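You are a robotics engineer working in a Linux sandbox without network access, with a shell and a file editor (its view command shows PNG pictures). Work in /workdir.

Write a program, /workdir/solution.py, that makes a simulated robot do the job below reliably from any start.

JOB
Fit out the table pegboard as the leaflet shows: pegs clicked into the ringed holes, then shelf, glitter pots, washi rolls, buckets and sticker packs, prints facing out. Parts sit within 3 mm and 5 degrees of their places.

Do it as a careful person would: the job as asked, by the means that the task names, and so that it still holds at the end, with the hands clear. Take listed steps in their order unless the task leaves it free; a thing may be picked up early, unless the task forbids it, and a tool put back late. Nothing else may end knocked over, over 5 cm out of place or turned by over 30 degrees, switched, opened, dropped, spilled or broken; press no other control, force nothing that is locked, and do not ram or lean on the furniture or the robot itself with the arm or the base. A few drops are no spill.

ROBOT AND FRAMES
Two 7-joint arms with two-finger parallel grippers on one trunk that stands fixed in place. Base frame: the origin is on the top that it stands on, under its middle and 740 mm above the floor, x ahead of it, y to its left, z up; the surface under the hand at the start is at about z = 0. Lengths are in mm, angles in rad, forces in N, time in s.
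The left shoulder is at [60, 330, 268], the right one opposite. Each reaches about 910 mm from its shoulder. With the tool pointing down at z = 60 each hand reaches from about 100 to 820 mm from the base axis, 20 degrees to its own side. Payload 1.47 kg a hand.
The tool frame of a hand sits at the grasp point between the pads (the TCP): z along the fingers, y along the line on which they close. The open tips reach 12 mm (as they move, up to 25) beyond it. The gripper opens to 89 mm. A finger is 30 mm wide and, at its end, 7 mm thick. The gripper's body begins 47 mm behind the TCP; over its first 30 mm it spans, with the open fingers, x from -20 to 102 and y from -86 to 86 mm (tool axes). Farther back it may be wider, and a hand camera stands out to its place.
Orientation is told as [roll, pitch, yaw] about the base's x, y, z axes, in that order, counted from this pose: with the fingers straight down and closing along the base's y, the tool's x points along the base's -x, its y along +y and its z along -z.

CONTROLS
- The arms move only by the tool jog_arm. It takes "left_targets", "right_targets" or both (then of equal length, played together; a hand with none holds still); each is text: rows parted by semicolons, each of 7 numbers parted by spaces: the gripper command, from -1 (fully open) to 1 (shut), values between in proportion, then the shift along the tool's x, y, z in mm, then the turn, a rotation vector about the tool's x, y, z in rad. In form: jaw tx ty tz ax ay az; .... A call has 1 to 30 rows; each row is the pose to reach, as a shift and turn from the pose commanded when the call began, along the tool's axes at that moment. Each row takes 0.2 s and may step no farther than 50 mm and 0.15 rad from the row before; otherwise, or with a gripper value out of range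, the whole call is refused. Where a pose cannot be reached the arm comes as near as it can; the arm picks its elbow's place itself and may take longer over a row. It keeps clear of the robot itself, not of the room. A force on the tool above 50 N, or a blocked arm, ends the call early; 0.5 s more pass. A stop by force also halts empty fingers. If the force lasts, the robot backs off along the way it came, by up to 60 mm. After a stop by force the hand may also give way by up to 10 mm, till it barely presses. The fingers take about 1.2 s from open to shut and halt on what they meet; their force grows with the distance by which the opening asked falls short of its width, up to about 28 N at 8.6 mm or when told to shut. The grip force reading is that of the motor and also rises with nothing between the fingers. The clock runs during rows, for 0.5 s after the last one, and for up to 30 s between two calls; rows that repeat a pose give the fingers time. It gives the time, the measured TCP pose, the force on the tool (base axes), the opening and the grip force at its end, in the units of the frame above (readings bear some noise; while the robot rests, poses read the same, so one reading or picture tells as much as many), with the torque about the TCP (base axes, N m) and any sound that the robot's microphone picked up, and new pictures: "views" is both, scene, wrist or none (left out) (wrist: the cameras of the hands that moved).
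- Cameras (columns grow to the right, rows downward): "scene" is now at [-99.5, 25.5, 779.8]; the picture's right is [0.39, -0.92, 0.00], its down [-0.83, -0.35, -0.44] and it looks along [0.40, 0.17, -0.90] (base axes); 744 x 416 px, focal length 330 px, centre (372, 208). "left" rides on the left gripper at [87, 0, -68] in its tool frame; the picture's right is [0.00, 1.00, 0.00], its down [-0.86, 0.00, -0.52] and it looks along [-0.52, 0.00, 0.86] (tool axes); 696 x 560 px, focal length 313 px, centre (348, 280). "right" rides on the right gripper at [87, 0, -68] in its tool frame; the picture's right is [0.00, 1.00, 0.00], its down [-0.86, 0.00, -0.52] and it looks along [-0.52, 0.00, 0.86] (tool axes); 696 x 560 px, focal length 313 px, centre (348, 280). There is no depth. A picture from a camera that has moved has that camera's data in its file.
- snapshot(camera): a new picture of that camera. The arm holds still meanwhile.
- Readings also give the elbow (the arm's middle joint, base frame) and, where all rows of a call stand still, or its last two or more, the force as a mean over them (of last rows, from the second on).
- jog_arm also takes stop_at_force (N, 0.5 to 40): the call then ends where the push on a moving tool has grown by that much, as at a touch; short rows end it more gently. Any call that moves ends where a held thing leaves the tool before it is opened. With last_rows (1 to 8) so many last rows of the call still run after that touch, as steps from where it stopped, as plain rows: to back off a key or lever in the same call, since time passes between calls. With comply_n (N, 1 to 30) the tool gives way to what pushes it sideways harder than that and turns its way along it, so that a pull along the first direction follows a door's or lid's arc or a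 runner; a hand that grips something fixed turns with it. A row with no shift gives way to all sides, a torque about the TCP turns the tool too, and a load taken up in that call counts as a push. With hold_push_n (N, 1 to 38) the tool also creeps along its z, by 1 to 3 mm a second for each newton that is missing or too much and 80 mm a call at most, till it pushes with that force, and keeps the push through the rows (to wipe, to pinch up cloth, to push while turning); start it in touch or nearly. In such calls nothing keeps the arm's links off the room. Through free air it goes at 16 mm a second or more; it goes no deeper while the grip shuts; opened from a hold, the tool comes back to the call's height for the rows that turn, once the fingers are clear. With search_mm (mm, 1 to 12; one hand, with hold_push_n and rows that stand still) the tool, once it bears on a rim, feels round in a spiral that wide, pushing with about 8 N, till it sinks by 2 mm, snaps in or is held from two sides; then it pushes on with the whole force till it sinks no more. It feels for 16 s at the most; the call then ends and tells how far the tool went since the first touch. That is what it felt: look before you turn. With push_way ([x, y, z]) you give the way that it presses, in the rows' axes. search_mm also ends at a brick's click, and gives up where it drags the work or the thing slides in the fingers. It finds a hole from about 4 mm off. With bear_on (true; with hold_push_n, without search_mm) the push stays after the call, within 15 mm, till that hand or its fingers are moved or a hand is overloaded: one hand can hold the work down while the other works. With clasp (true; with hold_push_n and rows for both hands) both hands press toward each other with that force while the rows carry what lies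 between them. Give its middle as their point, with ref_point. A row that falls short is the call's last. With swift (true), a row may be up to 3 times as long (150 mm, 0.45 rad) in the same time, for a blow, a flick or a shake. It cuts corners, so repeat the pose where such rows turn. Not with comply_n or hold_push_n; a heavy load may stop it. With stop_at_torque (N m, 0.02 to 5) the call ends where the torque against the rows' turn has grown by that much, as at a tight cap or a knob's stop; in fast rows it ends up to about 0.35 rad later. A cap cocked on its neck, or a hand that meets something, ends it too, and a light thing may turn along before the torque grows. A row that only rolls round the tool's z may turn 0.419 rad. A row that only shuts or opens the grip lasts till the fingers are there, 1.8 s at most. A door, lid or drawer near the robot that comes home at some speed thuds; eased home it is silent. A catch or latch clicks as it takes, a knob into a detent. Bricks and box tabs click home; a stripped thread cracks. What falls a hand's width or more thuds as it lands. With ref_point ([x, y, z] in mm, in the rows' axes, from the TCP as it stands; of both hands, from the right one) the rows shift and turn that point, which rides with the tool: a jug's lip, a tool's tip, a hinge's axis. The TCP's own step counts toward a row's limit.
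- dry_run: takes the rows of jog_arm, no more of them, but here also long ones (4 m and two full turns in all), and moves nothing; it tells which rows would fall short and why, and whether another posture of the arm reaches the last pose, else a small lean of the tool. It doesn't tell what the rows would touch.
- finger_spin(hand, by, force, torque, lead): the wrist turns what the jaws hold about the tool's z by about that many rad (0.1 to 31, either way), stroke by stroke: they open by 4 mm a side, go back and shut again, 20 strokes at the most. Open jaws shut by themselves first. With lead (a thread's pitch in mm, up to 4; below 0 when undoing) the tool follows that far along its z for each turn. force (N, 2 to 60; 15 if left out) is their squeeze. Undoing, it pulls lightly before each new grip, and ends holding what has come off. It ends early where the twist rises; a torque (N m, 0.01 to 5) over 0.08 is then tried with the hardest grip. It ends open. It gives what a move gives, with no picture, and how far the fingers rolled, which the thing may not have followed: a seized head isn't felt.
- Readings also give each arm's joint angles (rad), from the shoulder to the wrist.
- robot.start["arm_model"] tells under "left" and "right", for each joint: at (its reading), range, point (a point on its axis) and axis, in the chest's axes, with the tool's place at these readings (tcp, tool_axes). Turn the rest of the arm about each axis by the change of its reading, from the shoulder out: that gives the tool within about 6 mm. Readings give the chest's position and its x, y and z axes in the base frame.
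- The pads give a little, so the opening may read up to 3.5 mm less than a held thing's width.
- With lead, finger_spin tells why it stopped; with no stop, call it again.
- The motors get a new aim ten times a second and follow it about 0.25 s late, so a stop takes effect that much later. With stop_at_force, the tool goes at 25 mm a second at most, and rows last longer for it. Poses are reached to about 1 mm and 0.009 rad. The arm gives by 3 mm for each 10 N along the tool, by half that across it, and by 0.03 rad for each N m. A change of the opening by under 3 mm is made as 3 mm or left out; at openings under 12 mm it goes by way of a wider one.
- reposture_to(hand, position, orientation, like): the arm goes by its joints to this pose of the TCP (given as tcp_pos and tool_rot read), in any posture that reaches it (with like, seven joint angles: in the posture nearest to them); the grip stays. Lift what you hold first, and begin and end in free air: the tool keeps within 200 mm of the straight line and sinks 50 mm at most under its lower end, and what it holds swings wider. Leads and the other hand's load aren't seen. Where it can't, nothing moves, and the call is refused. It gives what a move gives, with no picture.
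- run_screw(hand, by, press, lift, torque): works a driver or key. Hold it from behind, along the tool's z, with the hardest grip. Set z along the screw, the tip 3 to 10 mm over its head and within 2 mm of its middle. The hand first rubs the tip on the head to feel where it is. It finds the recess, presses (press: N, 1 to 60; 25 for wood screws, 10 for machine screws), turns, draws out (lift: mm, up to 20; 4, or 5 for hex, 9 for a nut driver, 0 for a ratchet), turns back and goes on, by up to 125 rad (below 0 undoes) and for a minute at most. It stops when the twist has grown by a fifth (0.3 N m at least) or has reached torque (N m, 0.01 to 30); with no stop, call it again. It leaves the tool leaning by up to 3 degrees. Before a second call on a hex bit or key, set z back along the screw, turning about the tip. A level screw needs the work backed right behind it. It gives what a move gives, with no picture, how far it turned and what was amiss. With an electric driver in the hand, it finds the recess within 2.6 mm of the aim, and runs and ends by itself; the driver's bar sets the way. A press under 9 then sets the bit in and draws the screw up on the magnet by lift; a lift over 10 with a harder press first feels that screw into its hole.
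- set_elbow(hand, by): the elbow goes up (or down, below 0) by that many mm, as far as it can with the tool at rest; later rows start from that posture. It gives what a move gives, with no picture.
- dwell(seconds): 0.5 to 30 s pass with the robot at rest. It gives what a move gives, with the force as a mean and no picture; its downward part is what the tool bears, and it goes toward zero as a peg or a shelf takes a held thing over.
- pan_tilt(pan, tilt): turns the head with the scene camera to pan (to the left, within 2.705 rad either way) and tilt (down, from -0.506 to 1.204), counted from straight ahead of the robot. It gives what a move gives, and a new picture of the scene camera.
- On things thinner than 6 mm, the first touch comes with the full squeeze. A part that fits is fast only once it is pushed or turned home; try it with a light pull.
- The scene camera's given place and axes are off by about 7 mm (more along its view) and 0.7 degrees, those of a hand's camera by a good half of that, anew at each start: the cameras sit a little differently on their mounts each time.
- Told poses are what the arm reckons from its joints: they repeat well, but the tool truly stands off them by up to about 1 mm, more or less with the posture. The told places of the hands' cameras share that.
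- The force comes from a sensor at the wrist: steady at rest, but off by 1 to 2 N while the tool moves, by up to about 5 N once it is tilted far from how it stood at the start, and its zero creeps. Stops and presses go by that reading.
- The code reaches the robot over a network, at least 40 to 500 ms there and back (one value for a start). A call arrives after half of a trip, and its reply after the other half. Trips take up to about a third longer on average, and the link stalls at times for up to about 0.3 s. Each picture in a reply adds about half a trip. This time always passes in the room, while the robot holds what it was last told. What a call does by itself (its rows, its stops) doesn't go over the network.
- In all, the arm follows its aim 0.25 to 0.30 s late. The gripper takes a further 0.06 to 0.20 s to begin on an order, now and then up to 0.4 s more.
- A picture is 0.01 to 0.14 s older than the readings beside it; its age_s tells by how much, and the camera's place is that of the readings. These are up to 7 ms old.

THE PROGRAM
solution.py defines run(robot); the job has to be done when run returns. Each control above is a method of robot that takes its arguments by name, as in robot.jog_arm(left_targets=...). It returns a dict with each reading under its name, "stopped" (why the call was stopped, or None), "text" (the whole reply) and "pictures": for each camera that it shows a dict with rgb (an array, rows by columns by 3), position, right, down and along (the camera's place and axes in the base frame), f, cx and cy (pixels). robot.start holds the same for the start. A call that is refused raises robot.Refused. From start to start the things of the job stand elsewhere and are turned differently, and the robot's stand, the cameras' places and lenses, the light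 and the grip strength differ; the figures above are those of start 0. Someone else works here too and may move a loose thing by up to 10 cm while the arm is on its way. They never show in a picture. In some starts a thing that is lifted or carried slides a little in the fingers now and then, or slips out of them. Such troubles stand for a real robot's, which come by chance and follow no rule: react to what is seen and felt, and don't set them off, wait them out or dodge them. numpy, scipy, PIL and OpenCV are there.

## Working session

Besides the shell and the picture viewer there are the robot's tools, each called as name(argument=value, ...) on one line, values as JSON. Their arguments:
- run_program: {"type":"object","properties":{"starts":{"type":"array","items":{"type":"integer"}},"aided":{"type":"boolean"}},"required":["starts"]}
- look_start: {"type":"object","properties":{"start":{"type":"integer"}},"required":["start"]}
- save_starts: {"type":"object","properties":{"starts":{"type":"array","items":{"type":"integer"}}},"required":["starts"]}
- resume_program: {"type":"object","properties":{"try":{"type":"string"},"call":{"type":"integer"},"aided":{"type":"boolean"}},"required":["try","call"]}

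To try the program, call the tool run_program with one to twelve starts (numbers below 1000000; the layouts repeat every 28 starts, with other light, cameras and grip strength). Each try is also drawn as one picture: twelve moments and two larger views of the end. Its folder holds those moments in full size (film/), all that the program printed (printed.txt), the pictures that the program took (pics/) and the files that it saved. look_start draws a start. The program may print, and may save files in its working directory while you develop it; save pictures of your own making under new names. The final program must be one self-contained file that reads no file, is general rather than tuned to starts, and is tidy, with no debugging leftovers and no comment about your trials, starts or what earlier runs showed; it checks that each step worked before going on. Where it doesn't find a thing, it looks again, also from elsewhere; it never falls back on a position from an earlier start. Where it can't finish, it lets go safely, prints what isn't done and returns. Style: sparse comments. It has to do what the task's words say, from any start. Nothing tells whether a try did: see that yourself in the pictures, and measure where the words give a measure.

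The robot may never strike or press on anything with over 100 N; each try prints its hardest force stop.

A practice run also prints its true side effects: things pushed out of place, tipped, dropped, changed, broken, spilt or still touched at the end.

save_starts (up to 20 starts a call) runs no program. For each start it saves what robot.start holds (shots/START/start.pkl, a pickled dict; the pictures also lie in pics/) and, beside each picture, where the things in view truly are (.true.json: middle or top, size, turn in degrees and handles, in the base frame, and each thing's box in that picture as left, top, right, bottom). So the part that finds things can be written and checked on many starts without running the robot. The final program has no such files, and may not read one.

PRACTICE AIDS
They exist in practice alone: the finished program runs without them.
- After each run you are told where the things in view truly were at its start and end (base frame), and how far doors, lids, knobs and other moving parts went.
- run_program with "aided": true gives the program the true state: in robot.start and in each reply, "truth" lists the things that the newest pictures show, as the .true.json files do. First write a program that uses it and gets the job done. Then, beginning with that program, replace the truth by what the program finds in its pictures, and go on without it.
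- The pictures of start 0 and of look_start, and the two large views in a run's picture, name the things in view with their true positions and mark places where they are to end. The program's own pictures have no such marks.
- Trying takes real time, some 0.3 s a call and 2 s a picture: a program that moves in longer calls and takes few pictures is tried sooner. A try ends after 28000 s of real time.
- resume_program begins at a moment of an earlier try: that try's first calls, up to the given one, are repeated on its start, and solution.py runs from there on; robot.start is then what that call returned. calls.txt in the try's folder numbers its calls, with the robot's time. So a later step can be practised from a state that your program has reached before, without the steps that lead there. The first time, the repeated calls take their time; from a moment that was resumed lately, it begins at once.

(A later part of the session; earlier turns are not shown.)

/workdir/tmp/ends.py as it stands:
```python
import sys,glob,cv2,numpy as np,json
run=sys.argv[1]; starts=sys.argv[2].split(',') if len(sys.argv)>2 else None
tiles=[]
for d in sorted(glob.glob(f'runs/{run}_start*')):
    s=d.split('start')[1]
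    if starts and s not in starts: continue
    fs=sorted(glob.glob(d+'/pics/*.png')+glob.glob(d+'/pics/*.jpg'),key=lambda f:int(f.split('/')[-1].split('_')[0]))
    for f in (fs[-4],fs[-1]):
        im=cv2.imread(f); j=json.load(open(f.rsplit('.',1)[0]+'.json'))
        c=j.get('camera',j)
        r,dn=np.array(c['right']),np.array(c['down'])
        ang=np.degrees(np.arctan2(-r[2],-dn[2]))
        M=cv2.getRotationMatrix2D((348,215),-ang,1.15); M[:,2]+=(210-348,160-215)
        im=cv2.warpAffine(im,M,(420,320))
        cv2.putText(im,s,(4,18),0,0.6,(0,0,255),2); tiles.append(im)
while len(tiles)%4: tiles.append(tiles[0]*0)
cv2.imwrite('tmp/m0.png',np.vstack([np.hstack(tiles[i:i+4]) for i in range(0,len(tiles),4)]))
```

View /workdir/tmp/m0.png

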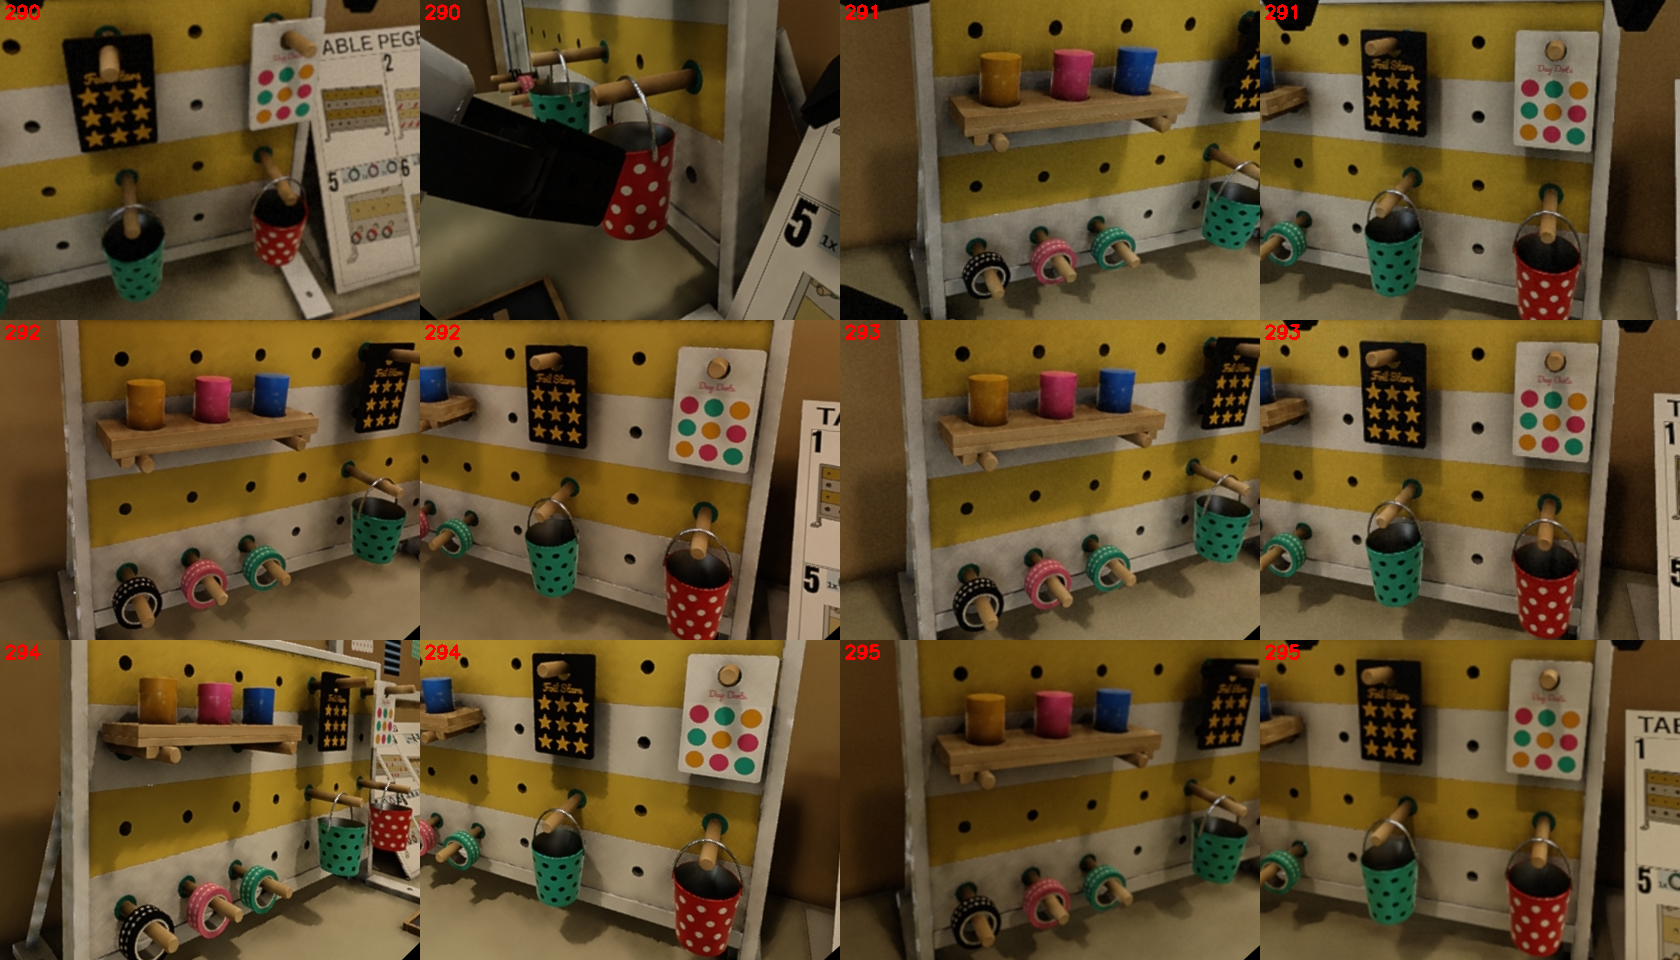

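```bash
cd /workdir && export OMP_NUM_THREADS=1; timeout 200 python tmp/ends.py 036 297,298,299,296; cp tmp/m0.png tmp/m_b.png; cat tmp/mo.py; ls runs/036_start296/pics/*.png | awk -F/ '{print $NF}' | sort -n | awk -F_ '$1>740 && $1<945' | tr '\n' ' '; cat parts/75_hunt.py
```

```text
import sys,numpy as np
from PIL import Image,ImageDraw
# usage: mo.py out cols scale rot180 files...
out,cols,sc,flip=sys.argv[1],int(sys.argv[2]),float(sys.argv[3]),int(sys.argv[4]); fs=sys.argv[5:]
ims=[]
for f in fs:
    im=Image.open(f).convert('RGB')
    if flip: im=im.rotate(180)
    im=im.resize((int(im.width*sc),int(im.height*sc)),Image.LANCZOS)
    ImageDraw.Draw(im).text((4,4),f.split('/')[-1][:-4],fill=(255,0,255)); ims.append(im)
w=max(i.width for i in ims);h=max(i.height for i in ims)
M=Image.new('RGB',(w*cols,h*((len(ims)+cols-1)//cols)))
for k,i in enumerate(ims): M.paste(i,(w*(k%cols),h*(k//cols)))
M.save(out)
752_right.png 756_left.png 764_right.png 767_left.png 776_left.png 780_left.png 790_left.png 793_right.png 802_left.png 805_right.png 816_right.png 821_right.png 831_right.png 834_left.png 843_right.png 846_left.png 851_right.png 857_left.png 864_right.png 867_left.png 877_right.png 880_left.png 888_right.png 891_right.png 898_right.png 901_right.png 904_right.png 907_right.png 910_right.png 914_right.png 918_right.png 921_right.png 924_right.png 927_right.png 932_right.png 936_right.png 941_right.png 944_right.png 

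# ---------------------------------------------------------------- hunting for a lost part

class Lead(namedtuple("Lead", "merit pose")):
    def __gt__(self, other):
        return self.merit > other.merit


NO_LEAD = Lead(0.0, None)
MAP_X, MAP_Y = np.arange(-622.0, 32, 4), np.arange(-640.0, 556, 4)
WILD = (3, 2.5, 2, 1.5, 1.1, 0.7)
AROUND = np.arange(-170.0, 171, 2)


class Hunt:
    """Maps where the table shows edges of the part's colour that no known thing accounts for, and tries the part there in all poses."""

    def __init__(self, stock, part, views=()):
        self.stock, self.part, self.views, self.dismissed = stock, part, [], []
        self.random, self.enough = stock.rig.random, part.kind.sure - 0.045 * part.searches
        self.points = apply(stock.eyes.board, np.array(list(itertools.product(MAP_X, MAP_Y, [-LOWEST_ROW]))))
        self.points[:, 2] = stock.floor(self.points) + 8
        self.last_seen = apply(stock.eyes.board, -300 * X) if part.last_seen is None else part.last_seen
        self.odds = np.where(self.points[:, 0] > 40, 1, 0.2) / (1 + (norm((self.points - self.last_seen)[:, :2], axis=1) / 300) ** 2)
        self.marks, self.weights, self.shown, self.fresh = np.zeros((4, len(self.points)))
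        for view in views:
            self.add(view)

    def blurred(self, values, width):
        return cv2.GaussianBlur(values.reshape(len(MAP_X), -1), (0, 0), width / 4).ravel()

    def add(self, view):
        rig, eye = self.stock.rig, view.pose[:3, 3]
        distance = norm(self.points - eye, axis=1)
        seen = np.flatnonzero(view.sees(self.points) & (distance < 600))
        free = cast(eye, unit(self.points[seen] - eye), rig.room(["floors"]) + TRUNK + list(COLUMN.values()), 4) - distance[seen]
        self.shown[seen] += (300 / distance[seen]) ** 4 * (free > -25)
        seen = seen[free > 12]
        energy = sum((slope ** 2).sum(2) for slope in view.slopes) / view.level ** 2
        edges = (energy / (energy + 0.06 ** 2)) ** 2 * cv2.dilate(view.tint(self.part.colour), np.ones((5, 5)))
        marks = sample(cv2.GaussianBlur(edges, (0, 0), 1.6), view.pixels(apply(inv(view.pose), self.points[seen])))
        self.marks[seen] += marks * (300 / distance[seen]) ** 2
        self.weights[seen] += (300 / distance[seen]) ** 2
        self.fresh[seen] = 1
        self.views = self.views[-3:] + [view]

    def settler(self, spot):
        """What lets poses near a spot down onto whatever is there."""
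        stock, kind, top = self.stock, self.part.kind, spot[2] + 70
        above = [part.name for part in stock.parts if part.hung and part.kind not in (SHELF, POT)]
        origins = np.dstack([*np.meshgrid(spot[0] + AROUND, spot[1] + AROUND, indexing="ij"), np.full((len(AROUND),) * 2, top)])
        balls = kind.load[::len(kind.load) // 60 + 1]
        radii = np.minimum(balls[:, 3] / 1.2, kind.solids[0][1].min())
        heights = top - cast(origins, -Z, stock.rig.room(("board", "surroundings", *above)))
        heights = cv2.dilate(heights, cv2.getStructuringElement(cv2.MORPH_ELLIPSE, (int(radii.min() / 3) * 2 + 1,) * 2))

        def settle(poses):
            centres = apply(poses, balls[:, :3])
            i, j = (np.searchsorted(AROUND[:-1] + 1, centres[..., axis] - spot[axis]) for axis in (0, 1))
            poses[:, 2, 3] += (heights[i, j] + radii - centres[..., 2]).max(1)
            return poses

        return settle

    def seeds(self, spot, views, count=16000):
        """The likeliest ways in which the part may lie near a spot: let down much as it would rest, or leaning anyhow."""
        kind, colour, random = self.part.kind, self.part.colour, self.random
        settle, views, size = self.settler(spot), [view.softened() for view in views], norm(kind.load[:, :3], axis=1).max()

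        def ground(poses):
            low = apply(poses, kind.edges[::5, :3])[..., 2].min(1) - spot[2]
            poses[:, 2, 3] += np.clip(low, -10, 18) - low
            return poses

        for slants, lower, rounds in (((0, 0, 0.15, 0.4), settle, (1.6, 1.1, 0.7)), ((3,), ground, WILD)):
            poses = np.array(kind.falls)[random.integers(len(kind.falls), size=count)]
            tilts = random.normal(0, 1, (count, 3)) * (1, 1, 0) * random.choice(slants, (count, 1))
            poses[:, :3, :3] = Rotation.from_rotvec(tilts).as_matrix() @ about(2, random.uniform(0, 2 * np.pi, count)) @ poses[:, :3, :3]
            poses[:, :3, 3] = spot + random.normal(0, 10 + 0.35 * size, (count, 3))
            poses = poses[np.argsort(-likeness(kind, colour, lower(poses), views, False))[:count // 4]]
            for scale in rounds:
                poses = lower(jitter(poses[np.argsort(-likeness(kind, colour, poses, views))[:int(100 + 80 * scale)]], FALLEN * scale, 7, random))
            yield poses

    def suspicion(self, pose, views):
        """Rims and ledges look much like a peg, but were there from the start; they pass for a pack's edges only from one side."""
        stock, kind, hiders = self.stock, self.part.kind, self.stock.hiders(self.part)
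        if kind is PEG:
            views = [view for view in stock.first_views if view.sees(pose[None, :3, 3])[0] and norm((view.pose - pose)[:3, 3]) < 560]
            far = 0.04 * min(norm((pose[:3, 3] - self.last_seen)[:2]) / 300, 1)
            return far + (max(likeness(PEG, "wood", pose[None], views, True, hiders)[0] - 0.27, 0) if views else 0.05)
        if kind is PACK:
            *_, second, best = sorted([0, *(outline_score(PACK, pose[None], [view], hiders)[0] for view in views)])
            points = apply(pose, PACK.edges[:, :3])
            return 0.16 * max(0.75 - second / (best + 0.01), 0) + 0.015 * np.clip(np.median(stock.floor(points) - points[:, 2]) - 2, 0, 10)
        return 0

    def search(self, spot, views):
        """The best lead near a spot. Known things of the part's colour count for little, save the block, on which a peg may lie."""
        stock, part, hiders = self.stock, self.part, self.stock.hiders(self.part)
        alike = [solid for thing in (*stock.trays, *stock.parts) if thing.colour == part.colour
                 for solid in stock.rig.solids.get(thing.name, ())[:4 if part.kind is PEG and thing is stock.peg_tray else None]]
        views = sorted((view for view in views if view.sees(spot[None])[0]), key=lambda v: norm(v.pose[:3, 3] - spot) + 300 * v.covered(spot, hiders))
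        if not views:
            return NO_LEAD
        views, standing = views[:3], stock.seeds(part, spot, 50)
        standing = standing[norm(standing[:, :2, 3] - spot[:2], axis=1) < 110]
        wary = [view.wary(part.colour, alike) for view in views]
        matches = [match for seeds in self.seeds(spot, wary) for match in stock.matches(part, seeds, wary, 2)]
        if matches:
            matches += stock.matches(part, jitter(max(matches, key=lambda match: match[0])[2][None], FALLEN * (3, 3, 3, 1, 1, 1), 1500, self.random), wary, 1)
        matches = [(likely - self.suspicion(pose, views), seen, pose) for likely, seen, pose in matches]
        matches += stock.matches(part, standing, [view.wary(part.colour) for view in views], 1)
        return max((Lead(likely * min(seen / 0.8, 1) ** 0.3 - 0.03 * sum(norm(pose[:3, 3] - p) < 15 for p in part.doubted), pose)
                    for likely, seen, pose in matches), default=NO_LEAD)

    def leads(self, count=3):
        """Tries the most marked spots of those that were shown since the last time."""
        strength = self.blurred(self.marks / (self.weights + 0.25), 14) * np.sqrt(self.odds) * (self.blurred(self.fresh, 10) > 0.2)
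        self.fresh[:], spots = 0, []
        while len(spots) < count:
            for spot in self.dismissed + spots:
                strength[norm(self.points - spot, axis=1) < 55] = 0
            if strength.max() < 0.02:
                break
            spots.append(self.points[strength.argmax()])
        return [self.search(spot, self.views) for spot in spots]

    def look(self, target, elevations, distance, unlike=()):
        view = self.stock.eyes.look_from(target, elevations, distance, unlike=unlike)
        if view:
            self.add(view)
        return [view] if view else []

    def verify(self, spot):
        """Looks closely from two sides."""
        stock, part = self.stock, self.part
        views = self.look(spot, (70, 85, 55, 40, 25), 230)
        views += self.look(spot, (50, 65, 35, 22), 230, views)
        stock.review(views, True)
        self.dismissed.append(spot)
        lead = self.search(spot, views)
        if lead.merit < self.enough - 0.04:
            return NO_LEAD
        likely = likeness(part.kind, part.colour, lead.pose[None], views, True, stock.hiders(part))[0]
        return Lead(lead.merit, stock.levelled(part, likely, lead.pose, views))

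    def run(self):
        """The part's pose, or None. A pack, which is easily mistaken, is taken early only where it shows clearly."""
        stock, part, leads, closer_looks, best = self.stock, self.part, [], 0, NO_LEAD
        if part.kind is POT and stock.shelf.hung and norm(self.last_seen - stock.shelf.pose[:3, 3]) < 130:
            middle = apply(stock.shelf.pose, 25 * Z)
            self.look(middle, (50, 35), 260, self.look(middle, (50, 35), 260))
            leads += [self.search(apply(stock.shelf.pose, (x, 0, 25)), self.views) for x in (-60, 0, 60)]
        below = self.points[(norm(self.points - self.last_seen, axis=1) + 1e3 * (self.points[:, 0] > stock.eyes.board[0, 3] - 80)).argmin()]
        views = self.look(below, (80, 88, 68, 55), 330)
        views += self.look(below, (50, 40, 62), 330, views)
        stock.review(views)
        leads.append(self.search(below, views))
        if part.kind is PEG and stock.peg_tray.pose is not None:
            leads.append(self.search(apply(stock.peg_tray.pose @ BLOCK, 30 * Z), views))
        for look in range(9):
            leads += self.leads()
            bar = 0.74 - 0.05 * look if part.kind is PACK else 0
            while closer_looks < 3 + look // 2 and best.merit <= bar:
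                lead = max((lead for lead in leads if lead.merit and all(norm(lead.pose[:3, 3] - spot) > 25 for spot in self.dismissed)), default=NO_LEAD)
                if lead.merit < self.enough - 0.025 * look:
                    break
                closer_looks += 1
                best = max(best, self.verify(lead.pose[:3, 3]))
            if best.merit > bar:
                break
            target = self.points[self.blurred(self.odds * np.exp(-3 * self.shown), 70).argmax()]
            self.look(target, (65, 80, 50, 35, 20), 330)
            self.shown += norm(self.points - target, axis=1) < 110
        return best.pose
```

View /workdir/tmp/m_b.png

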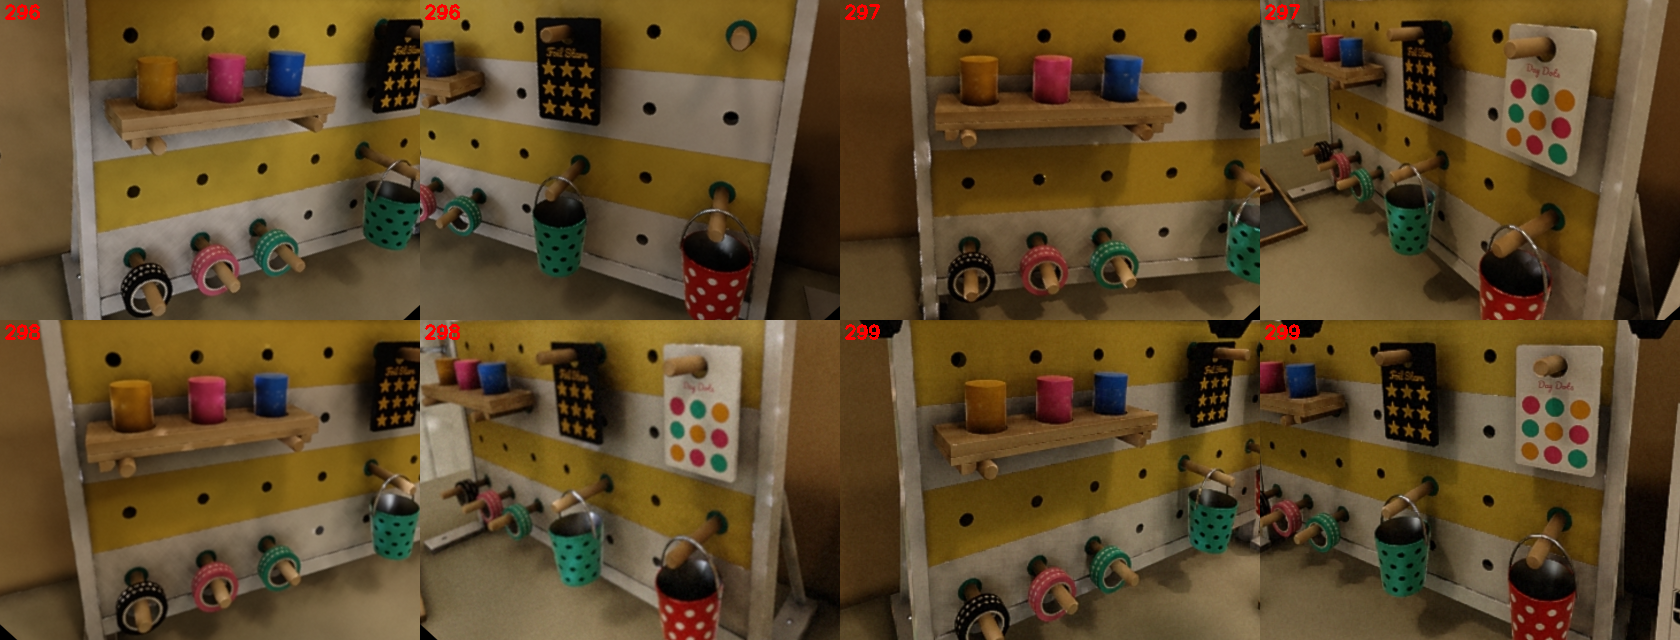

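```bash
cd /workdir && P=runs/036_start296/pics; python tmp/mo.py tmp/m1.png 5 0.5 1 $(for n in 843 851 888 891 898 901 904 907 910 914 918 921 924 927 932 936 941 944 948 952; do echo $P/${n}_right.png; done); cat $P/891_right.json | head -c 700
```

```text
{"position": [396.8, -101.1, 277.2], "right": [-0.9946, -0.0292, 0.1001], "down": [0.0065, 0.9408, 0.3388], "along": [-0.1041, 0.3377, -0.9355], "f": 313.2, "cx": 348.0, "cy": 280.0, "age_s": 0.042}
```

View /workdir/tmp/m1.png

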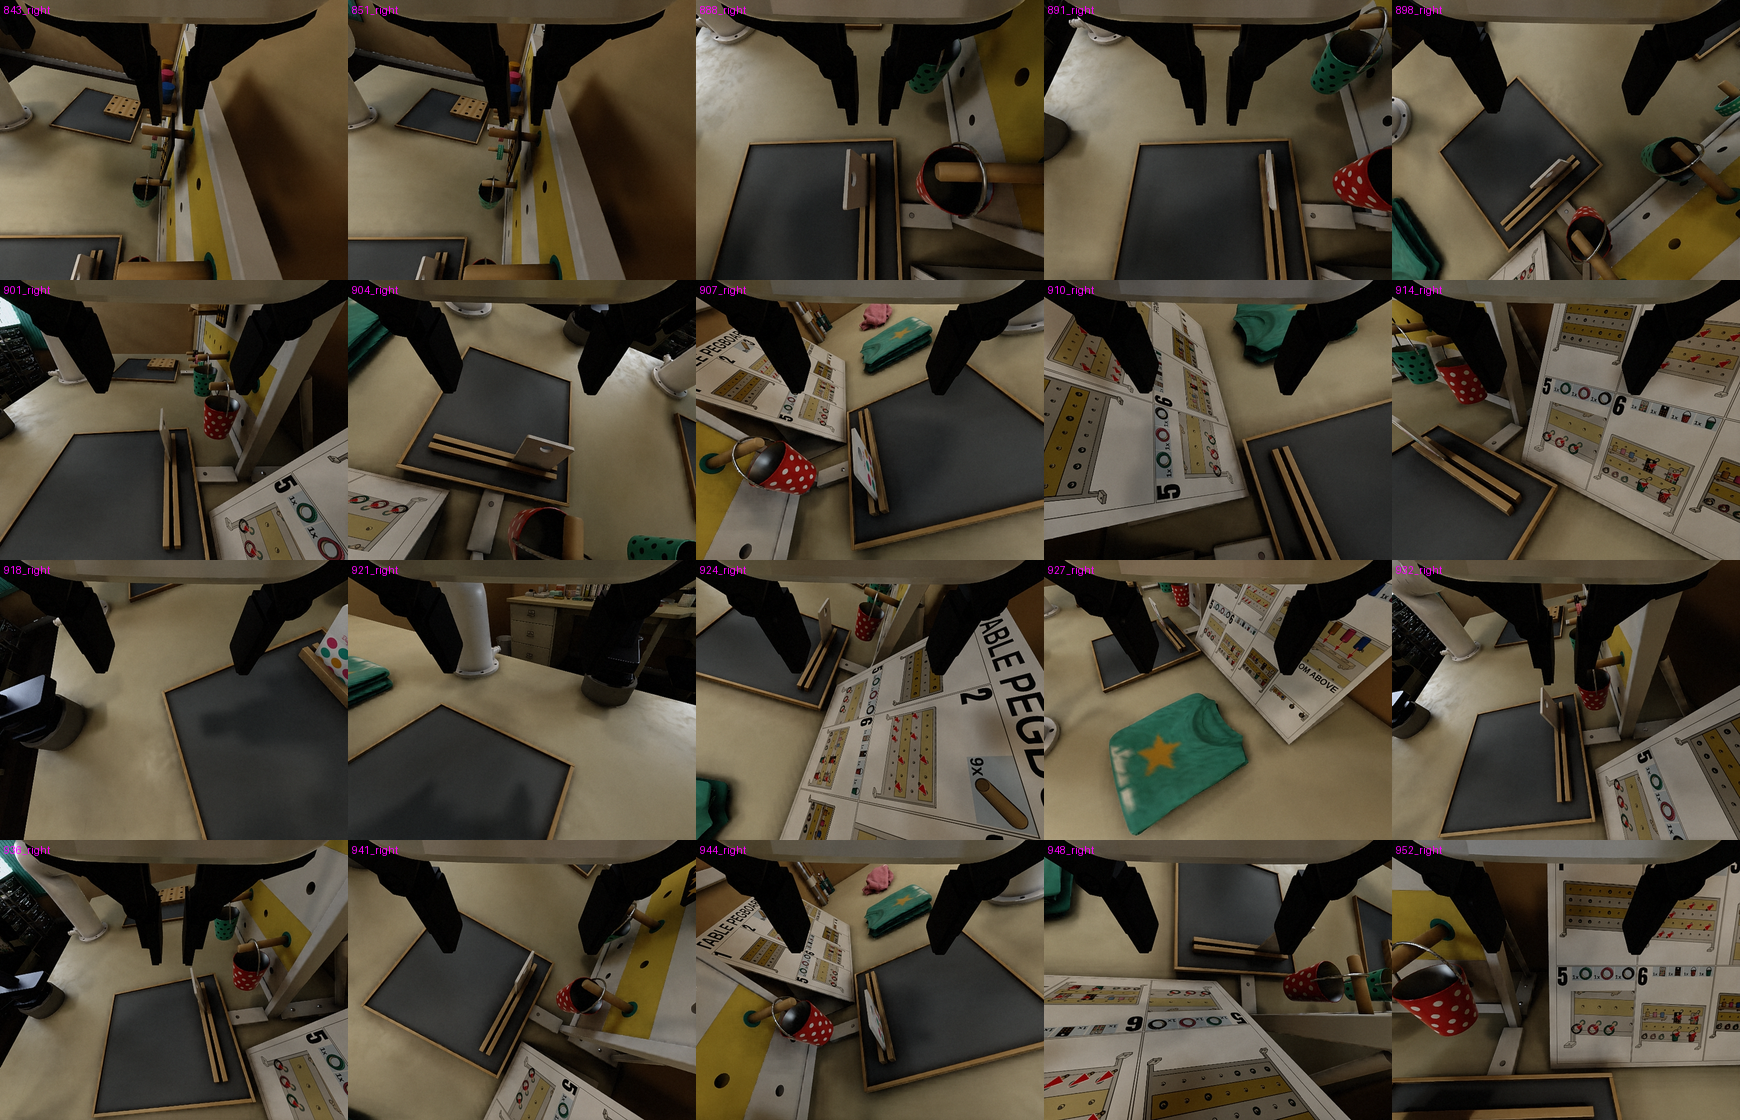

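```bash
cd /workdir && cat parts/50_sight.py
```

```text
# ---------------------------------------------------------------- seeing

# hue and its tolerance in degrees, saturation range, brightness range (white is 1)
COLOURS = {
    "white": (0, 360, 0.0, 0.25, 0.5, 9), "dark": (0, 360, 0.0, 1.1, 0.0, 0.5), "yellow": (48, 14, 0.5, 1.1, 0.4, 9),
    "teal": (165, 30, 0.3, 1.1, 0.07, 9), "wood": (32, 8, 0.28, 0.82, 0.16, 9), "core": (0, 360, 0.0, 0.38, 0.4, 9),
    "gold": (37, 11, 0.76, 1.1, 0.14, 9), "pink": (340, 16, 0.3, 1.1, 0.14, 9), "blue": (220, 18, 0.5, 1.1, 0.1, 9),
    "black": (0, 360, 0.0, 1.1, 0.0, 0.22), "red": (3, 13, 0.5, 1.1, 0.09, 9), "vivid": (0, 360, 0.5, 1.1, 0.2, 9),
}
CELL = 4


def within(value, low, high, soft):
    return np.clip(np.minimum(value - low, high - value) / soft + 1, 0, 1)


def sample(image, uv):
    flat = (uv.reshape(-1, 2) - 0.5).astype(np.float32)
    flat = np.vstack([flat, np.zeros((-len(flat) % 1024 + 1024, 2), np.float32)]).reshape(-1, 1024, 2)
    values = cv2.remap(image, flat, None, cv2.INTER_LINEAR, borderMode=cv2.BORDER_REPLICATE)
    return values.reshape((-1,) + image.shape[2:])[:uv.size // 2].reshape(uv.shape[:-1] + image.shape[2:])


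class View:
    """One picture with the pose of its camera, and what of it the robot hides."""

    def __init__(self, picture, camera, mount, white, body):
        self.camera, self.trust = camera, 0.33
        self.told = frame(picture["position"], picture["along"], np.array(picture["right"], float))
        self.pose = self.told @ mount
        self.f, self.centre = picture["f"], np.array([picture["cx"], picture["cy"]], float)
        self.rgb = np.asarray(picture["rgb"])[..., :3]
        self.size = np.array(self.rgb.shape[1::-1])
        smooth = cv2.GaussianBlur(self.rgb.astype(np.float32), (0, 0), 0.7)
        self.slopes = [cv2.Sobel(smooth, cv2.CV_32F, i, 1 - i, ksize=3, scale=0.125) for i in (1, 0)]
        self.level = cv2.GaussianBlur(smooth.max(2), (0, 0), 2.0) + 30
        self.grain = self.grain_of(0.8, 0.03)
        self.balance(white)
        self.body_depth = self.depth_of(placed(inv(self.pose), body))
        if camera in HANDS:
            self.body_depth[int(0.89 * len(self.body_depth)):] = 0

    def grain_of(self, blur, faint):
        """The direction of the edges, as a doubled angle, times how clear they are."""
        gx, gy = (g / self.level[..., None] for g in self.slopes)
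        xx, xy, yy = (cv2.GaussianBlur((a * b).sum(2), (0, 0), blur) for a, b in ((gx, gx), (gx, gy), (gy, gy)))
        return np.dstack([xx - yy, 2 * xy]) / (xx + yy + faint ** 2)[..., None]

    def softened(self):
        view = copy.copy(self)
        view.grain = self.grain_of(2.6, 0.025)
        return view

    def sketch(self):
        """A light copy that serves to match wooden things only."""
        view = copy.copy(self)
        view.tints = {"wood": self.tint("wood")}
        del view.rgb, view.slopes, view.level, view.hsv
        return view

    def wary(self, colour, solids=()):
        """A copy in which a colour counts for less where the solids show, and for next to nothing where it is out of sight."""
        view, depth = copy.copy(self), cast(self.pose[:3, 3], self.rays(2) @ self.pose[:3, :3].T, solids, 0.5)
        view.tints = {**self.tints, colour: self.tint(colour) * (1 - 0.5 * cv2.resize(np.float32(depth < 1e3), tuple(self.size)))}
        view.trust = 0.03
        return view

    def rays(self, cell):
        u, v = np.meshgrid(*(np.arange(0, n, cell) + cell / 2 for n in self.size))
        return unit(np.dstack([(u - self.centre[0]) / self.f, (v - self.centre[1]) / self.f, np.ones_like(u)]))

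    def balance(self, white=None):
        smooth = cv2.GaussianBlur(self.rgb.astype(np.float32), (0, 0), 0.8)
        if white is None:
            least = smooth.min(2)
            white = np.median(smooth[(least > np.percentile(least, 75)) & (least <= np.percentile(least, 92))], 0)
        self.hsv = cv2.cvtColor(smooth / np.float32(white), cv2.COLOR_RGB2HSV)
        contrast = self.level / cv2.blur(self.level, (41, 41))
        self.tints = {"dim": within(contrast, 0, 0.9, 0.12), "light": within(contrast, 1.05, 9, 0.12)}

    def depth_of(self, balls):
        rays = self.rays(CELL).astype(np.float32)
        balls = balls[(balls[:, 2] > -balls[:, 3] / 2) & (norm(balls[:, :3], axis=1) > balls[:, 3] + 22)].astype(np.float32)
        along = rays @ balls[:, :3].T
        hit = ((balls[:, :3] ** 2).sum(1) - along ** 2 < (balls[:, 3] + 1.5) ** 2) & (along > 0)
        return np.where(hit, along - 25, 1e4).min(2, initial=1e4)

    def tint(self, name):
        if name not in self.tints:
            hue, spread, pale, deep, dim, bright = COLOURS[name]
            h, s, v = np.moveaxis(self.hsv, 2, 0)
            self.tints[name] = (within(wrap(h - hue, 360), -spread, spread, 8) * within(s, pale, deep, 0.1)
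                                * within(np.sqrt(v), np.sqrt(dim), np.sqrt(bright), 0.1)).astype(np.float32)
        return self.tints[name]

    def pixels(self, points):
        return self.centre + self.f * points[..., :2] / np.maximum(points[..., 2:], 1)

    def shows(self, points, uv):
        """Whether points (camera frame) are in the picture and not behind the robot."""
        cell = (np.clip(uv, 0, self.size - 1) / CELL).astype(int)
        inside = (uv > 4).all(-1) & (uv < self.size - 4).all(-1) & (points[..., 2] > 20)
        return inside & (norm(points, axis=-1) < self.body_depth[cell[..., 1], cell[..., 0]])

    def sees(self, points):
        points = apply(inv(self.pose), points)
        return self.shows(points, self.pixels(points))

    def covered(self, points, solids):
        """Whether solids lie between points (base frame) and the camera."""
        to_eye = self.pose[:3, 3] - points
        return cast(points + 6 * unit(to_eye), unit(to_eye), solids) < norm(to_eye, axis=-1) - 31

    def trace(self, shape, T):
        """The outline of a shape at poses T (camera frame): its points, pixels, normals and what is in sight."""
        local, tangents, facing = shape.outline(-np.einsum("nji,nj->ni", T[:, :3, :3], T[:, :3, 3]))
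        points = apply(T, local)
        uv = self.pixels(points)
        way = unit(self.pixels(points + tangents @ np.swapaxes(T[:, :3, :3], 1, 2)) - uv)
        return local, points, uv, way[..., ::-1] * (1, -1), facing & self.shows(points, uv)

    def outline_match(self, shape, poses, solids=()):
        _, points, uv, normal, seen = self.trace(shape, inv(self.pose) @ poses)
        if solids:
            seen &= ~self.covered(apply(self.pose, points), solids)
        grain = sample(self.grain, uv)
        match = grain[..., 0] * (normal[..., 0] ** 2 - normal[..., 1] ** 2) + 2 * grain[..., 1] * normal.prod(-1)
        return np.array([(np.maximum(match, 0) ** 2 * seen).mean(1), seen.mean(1)])

    def colour_match(self, shape, colour, poses, solids=()):
        """For each of the shape's colours, how much of it is right and how much is in sight."""
        T, sums = inv(self.pose) @ poses, []
        for label, rows in shape.patches.items():
            name, points = label.split()[0], apply(T, rows[:, :3])
            uv = self.pixels(points)
            seen = self.shows(points, uv) & (np.einsum("nij,pj,npi->np", T[:, :3, :3], rows[:, 3:], unit(points), optimize=True) < -0.25)
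            if solids:
                seen &= ~self.covered(apply(self.pose, points), solids)
            match = sample(self.tint(colour if name in ("own", "other") else name), uv)
            sums.append([((1 - match if name == "other" else match) * seen).mean(1), seen.mean(1)])
        return np.array(sums)

    def edge_offsets(self, uv, normal, reach):
        """How far along each normal the likeliest edge lies (pixels), and how clear it is."""
        steps = np.linspace(-1, 1, 21)
        way = normal[..., ::-1] * (1, -1)
        at = uv[:, None, None] + (normal * reach[:, None])[:, None, None] * steps[:, None, None] + way[:, None, None] * [[-1.3], [0], [1.3]]
        slope = sum(sample(g, at).mean(2) * normal[:, i, None, None] for i, g in enumerate(self.slopes))
        slope = norm(slope, axis=2)
        strength = slope / sample(self.level, uv)[:, None]
        strength = strength / (strength + 0.03)
        peaks = (slope[:, 1:-1] >= slope[:, :-2]) & (slope[:, 1:-1] > slope[:, 2:])
        merit = peaks * strength[:, 1:-1] ** 2 * np.exp(-steps[1:-1] ** 2)
        n, k = np.arange(len(uv)), merit.argmax(1) + 1
        before, top, after = slope[n, k - 1], slope[n, k], slope[n, k + 1]
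        fraction = np.clip(0.5 * (before - after) / (before - 2 * top + after - 1e-9), -0.5, 0.5)
        return (steps[k] + fraction * 0.1) * reach, strength[n, k] ** 2 * peaks.any(1)


def nudge(x):
    return shift(x[:3]) @ turn(x[3:])


def adjust(sights, sigma, reaches, solids=(), start=0.0):
    """Values x, spread by sigma about zero, that lay outlines on edges. A sight is (view, shape, x -> pose in the camera)."""
    sigma = np.array(sigma, float)
    x, hidden = start / sigma, {}
    for reach in reaches:
        rows = []
        for n, (view, shape, place) in enumerate(sights):
            T = place(x * sigma)
            local, points, uv, normal, seen = (v[0] for v in view.trace(shape, T[None]))
            if n not in hidden:
                hidden[n] = view.covered(apply(view.pose, points), solids)
            local, points, uv, normal = (v[seen & ~hidden[n]] for v in (local, points, uv, normal))
            if len(uv) < 4:
                continue
            span = np.maximum(reach * view.f / points[:, 2], 2.0)
            offset, clear = view.edge_offsets(uv, normal, span)
            slopes = [((view.pixels(apply(place((x + d) * sigma), local)) - uv) * normal).sum(1) * 100 for d in np.eye(len(x)) / 100]
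            rows.append(np.column_stack([offset, clear * min(1, 120 / len(uv)), span, *slopes]))
        if not rows:
            break
        rows = np.vstack(rows)
        offset, clear, span, J = *rows[:, :3].T, rows[:, 3:]
        step = 0 * x
        for scale in (0.6, 0.4, 0.3, 0.25):
            weight = clear / (1 + ((offset - J @ step) / (scale * span)) ** 2) ** 2
            step = np.linalg.solve(J.T * weight @ J + np.eye(len(x)), J.T * weight @ offset - x)
        x = x + step
    return x * sigma


def fit(shape, pose, views, sigma, axes=np.eye(4), reaches=(5, 3, 1.5, 0.8, 0.8), solids=(), start=None):
    """The pose near the given one that suits the views best; sigma is its spread along and about the given axes."""
    pivot = shift(pose[:3, 3] - axes[:3, 3]) @ axes

    def changed(x):
        return pivot @ nudge(x) @ inv(pivot) @ pose

    sights = [(view, shape, lambda x, view=view: inv(view.pose) @ changed(x)) for view in views]
    first = np.eye(4) if start is None else inv(pivot) @ start @ inv(pose) @ pivot
    return changed(adjust(sights, sigma, reaches, solids, np.r_[first[:3, 3], rotvec_of(first)]))


def colour_scores(shape, colour, poses, views, solids=()):
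    right, seen = np.swapaxes(sum(view.colour_match(shape, colour, poses, solids) for view in views), 0, 1)
    unseen = np.array([[0.7 if isinstance(shape, Kind) and label != "own" else views[0].trust] for label in shape.patches])
    return (right + 0.03 * unseen) / (seen + 0.03)


def outline_score(shape, poses, views, solids=()):
    right, seen = sum(view.outline_match(shape, poses, solids) for view in views)
    return right / (seen + 0.04)


def likeness(shape, colour, poses, views, outline=True, solids=()):
    """How well a thing at each pose explains the views, by its colours and its outline: 0 to 1."""
    scores = []
    for some in np.array_split(poses, len(poses) // 4000 + 1):
        score = colour_scores(shape, colour, some, views, solids).prod(0) ** (1 / len(shape.patches))
        scores.append(np.sqrt(score * outline_score(shape, some, views, solids)) if outline else score)
    return np.concatenate(scores)


def swivelled(shape, pose, views, solids, span=30):
    """The pose, for a bucket with its turn read from the handle."""
    if shape is not BUCKET:
        return pose
    poses = pose @ np.array([turn(Z * a * DEG) for a in range(-span, span + 1)])
    pose = poses[outline_score(HANDLE, poses, views, solids).argmax()]
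    return fit(BUCKET, pose, views, (1, 1, 1, 0.01, 0.01, 0.04), pose, (1.2, 0.8, 0.8), solids)


def lid_evidence(view, pose, solids):
    """Above zero where a pot's lid seems to be at its z end: a seam runs round under the lid, and the base is speckled."""
    eye, shades = view.pose[:3, 3], np.log(view.rgb + np.float32(40)).mean(2)
    pose = fit(POT, pose, [view], (1, 1, 1, 0.01, 0.01, 0.01), reaches=(2, 1.2, 0.8, 0.8), solids=solids)
    pose = frame(pose[:3, 3], pose[:3, 2], eye - pose[:3, 3])

    def patches(grid, normal, blur):
        for sign, T in ((1, pose), (-1, pose @ OVER)):
            points = apply(T, grid)
            if unit(eye - points.mean((0, 1))) @ T[:3, :3] @ normal > 0.35 and (view.sees(points) & ~view.covered(points, solids)).mean() > 0.8:
                yield sign, cv2.GaussianBlur(sample(shades, view.pixels(apply(inv(view.pose), points))), (0, 0), blur)

    seams = [sign * np.log(abs(np.diff(patch, 2, 0))[2:-2].mean(1).max() + 1e-4) for sign, patch in patches(POT_SEAM, X, 0.7)]
    evidence = sum(seams) * (len(seams) == 2)
    for sign, patch in patches(POT_END, Z, 1.4):
        bright, usual, dark = np.percentile(cv2.Laplacian(patch, cv2.CV_32F)[1:-1, 1:-1], (1.5, 50, 98.5))
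        evidence -= sign * np.clip(2 * np.log((usual - bright + 1e-4) / (dark - usual + 1e-4)) - 0.6, -1, 1)
    return evidence


def jitter(poses, sigma, copies, random, axes=np.eye(4)):
    poses = np.repeat(poses, copies, 0)
    noise = random.normal(0, 1, (len(poses), 6)) * sigma
    noise[::copies] = 0
    poses[:, :3, 3] += noise[:, :3] @ axes[:3, :3].T
    poses[:, :3, :3] = Rotation.from_rotvec(noise[:, 3:] @ axes[:3, :3].T).as_matrix() @ poses[:, :3, :3]
    return poses


def locate(shape, colour, seeds, views, sigma, solids=(), count=1):
    """The likeliest poses near any of the seeds, as (likeness, pose), best first."""
    random, sigma = np.random.default_rng(0), np.array(sigma, float)
    poses = seeds[np.argsort(-likeness(shape, colour, seeds, views, False))[:900]]
    for keep, scale in ((150, 0.6), (60, 0.3), (200, 0)):
        poses = poses[np.argsort(-likeness(shape, colour, poses, views))[:keep]]
        if scale:
            poses = jitter(poses, sigma * scale, 6, random)
    found = []
    while len(poses) and len(found) < count:
        pose = fit(shape, poses[0], views, sigma, reaches=(3, 2, 1.2, 0.8, 0.8), solids=solids)
        found.append((likeness(shape, colour, pose[None], views, True, solids)[0], pose))
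        apart = norm(apply(poses, shape.edges[::7, :3]).mean(1) - apply(poses[0], shape.edges[::7, :3]).mean(0), axis=1)
        poses = poses[apart > 8]
    return sorted(found, key=lambda f: -f[0])


def relocate(shape, colour, pose, views, sigma, axes=np.eye(4), solids=(), count=900):
    """(likeness, pose) of a thing that is thought to be at pose, give or take sigma."""
    seeds = jitter(pose[None], np.array(sigma), count, np.random.default_rng(0), axes)
    starts = seeds[np.argsort(-likeness(shape, colour, seeds, views))[:4]]
    poses = np.array([fit(shape, pose, views, sigma, axes, reaches, solids, start)
                      for start, reaches in [(pose, (4, 2.5, 1.5, 0.8, 0.8))] + [(T, (2, 1.2, 0.8, 0.8)) for T in starts]])
    scores = [likeness(shape, colour, T[None], views, True, solids)[0] for T in poses]
    return max(scores), swivelled(shape, poses[np.argmax(scores)], views, solids)


def retrace(kind, colour, pose, views, spreads, axes, solids):
    """The pose of a thing that may have moved by any of the spreads; the farther, the better the views must bear it out."""
    random, poses = np.random.default_rng(0), []
    for sigma in spreads:
        seeds = jitter(pose[None], sigma, 1200, random, axes)
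        for start in (pose, *seeds[np.argsort(-likeness(kind, colour, seeds, views))[:3]]):
            poses.append(kind.aligned(fit(kind, pose, views, sigma, axes, (2, 1.2, 0.8, 0.8), solids, start), pose))

    def merit(T):
        colours = 0.3 + 0.7 * colour_scores(kind, colour, T[None], views, solids).mean()
        distance, angle = gap(T, pose)
        return np.sqrt(colours * outline_score(kind, T[None], views, solids)[0]) - (0.015 if len(views) > 1 else 0.045) * np.log1p((distance ** 2 + (angle / DEG) ** 2) / 2.25)

    best = max(poses, key=merit)
    return swivelled(kind, best, views, solids, 12) if merit(best) > 0.38 else pose


def spread_over(xs, ys, zs, yaws, rest=np.eye(4)):
    grid = np.array(list(itertools.product(xs, ys, zs)), float).reshape(-1, 3)
    poses = np.tile(np.array([turn(Z * yaw) @ rest for yaw in yaws]), (len(grid), 1, 1))
    poses[:, :3, 3] += np.repeat(grid, len(yaws), 0)
    return poses
```

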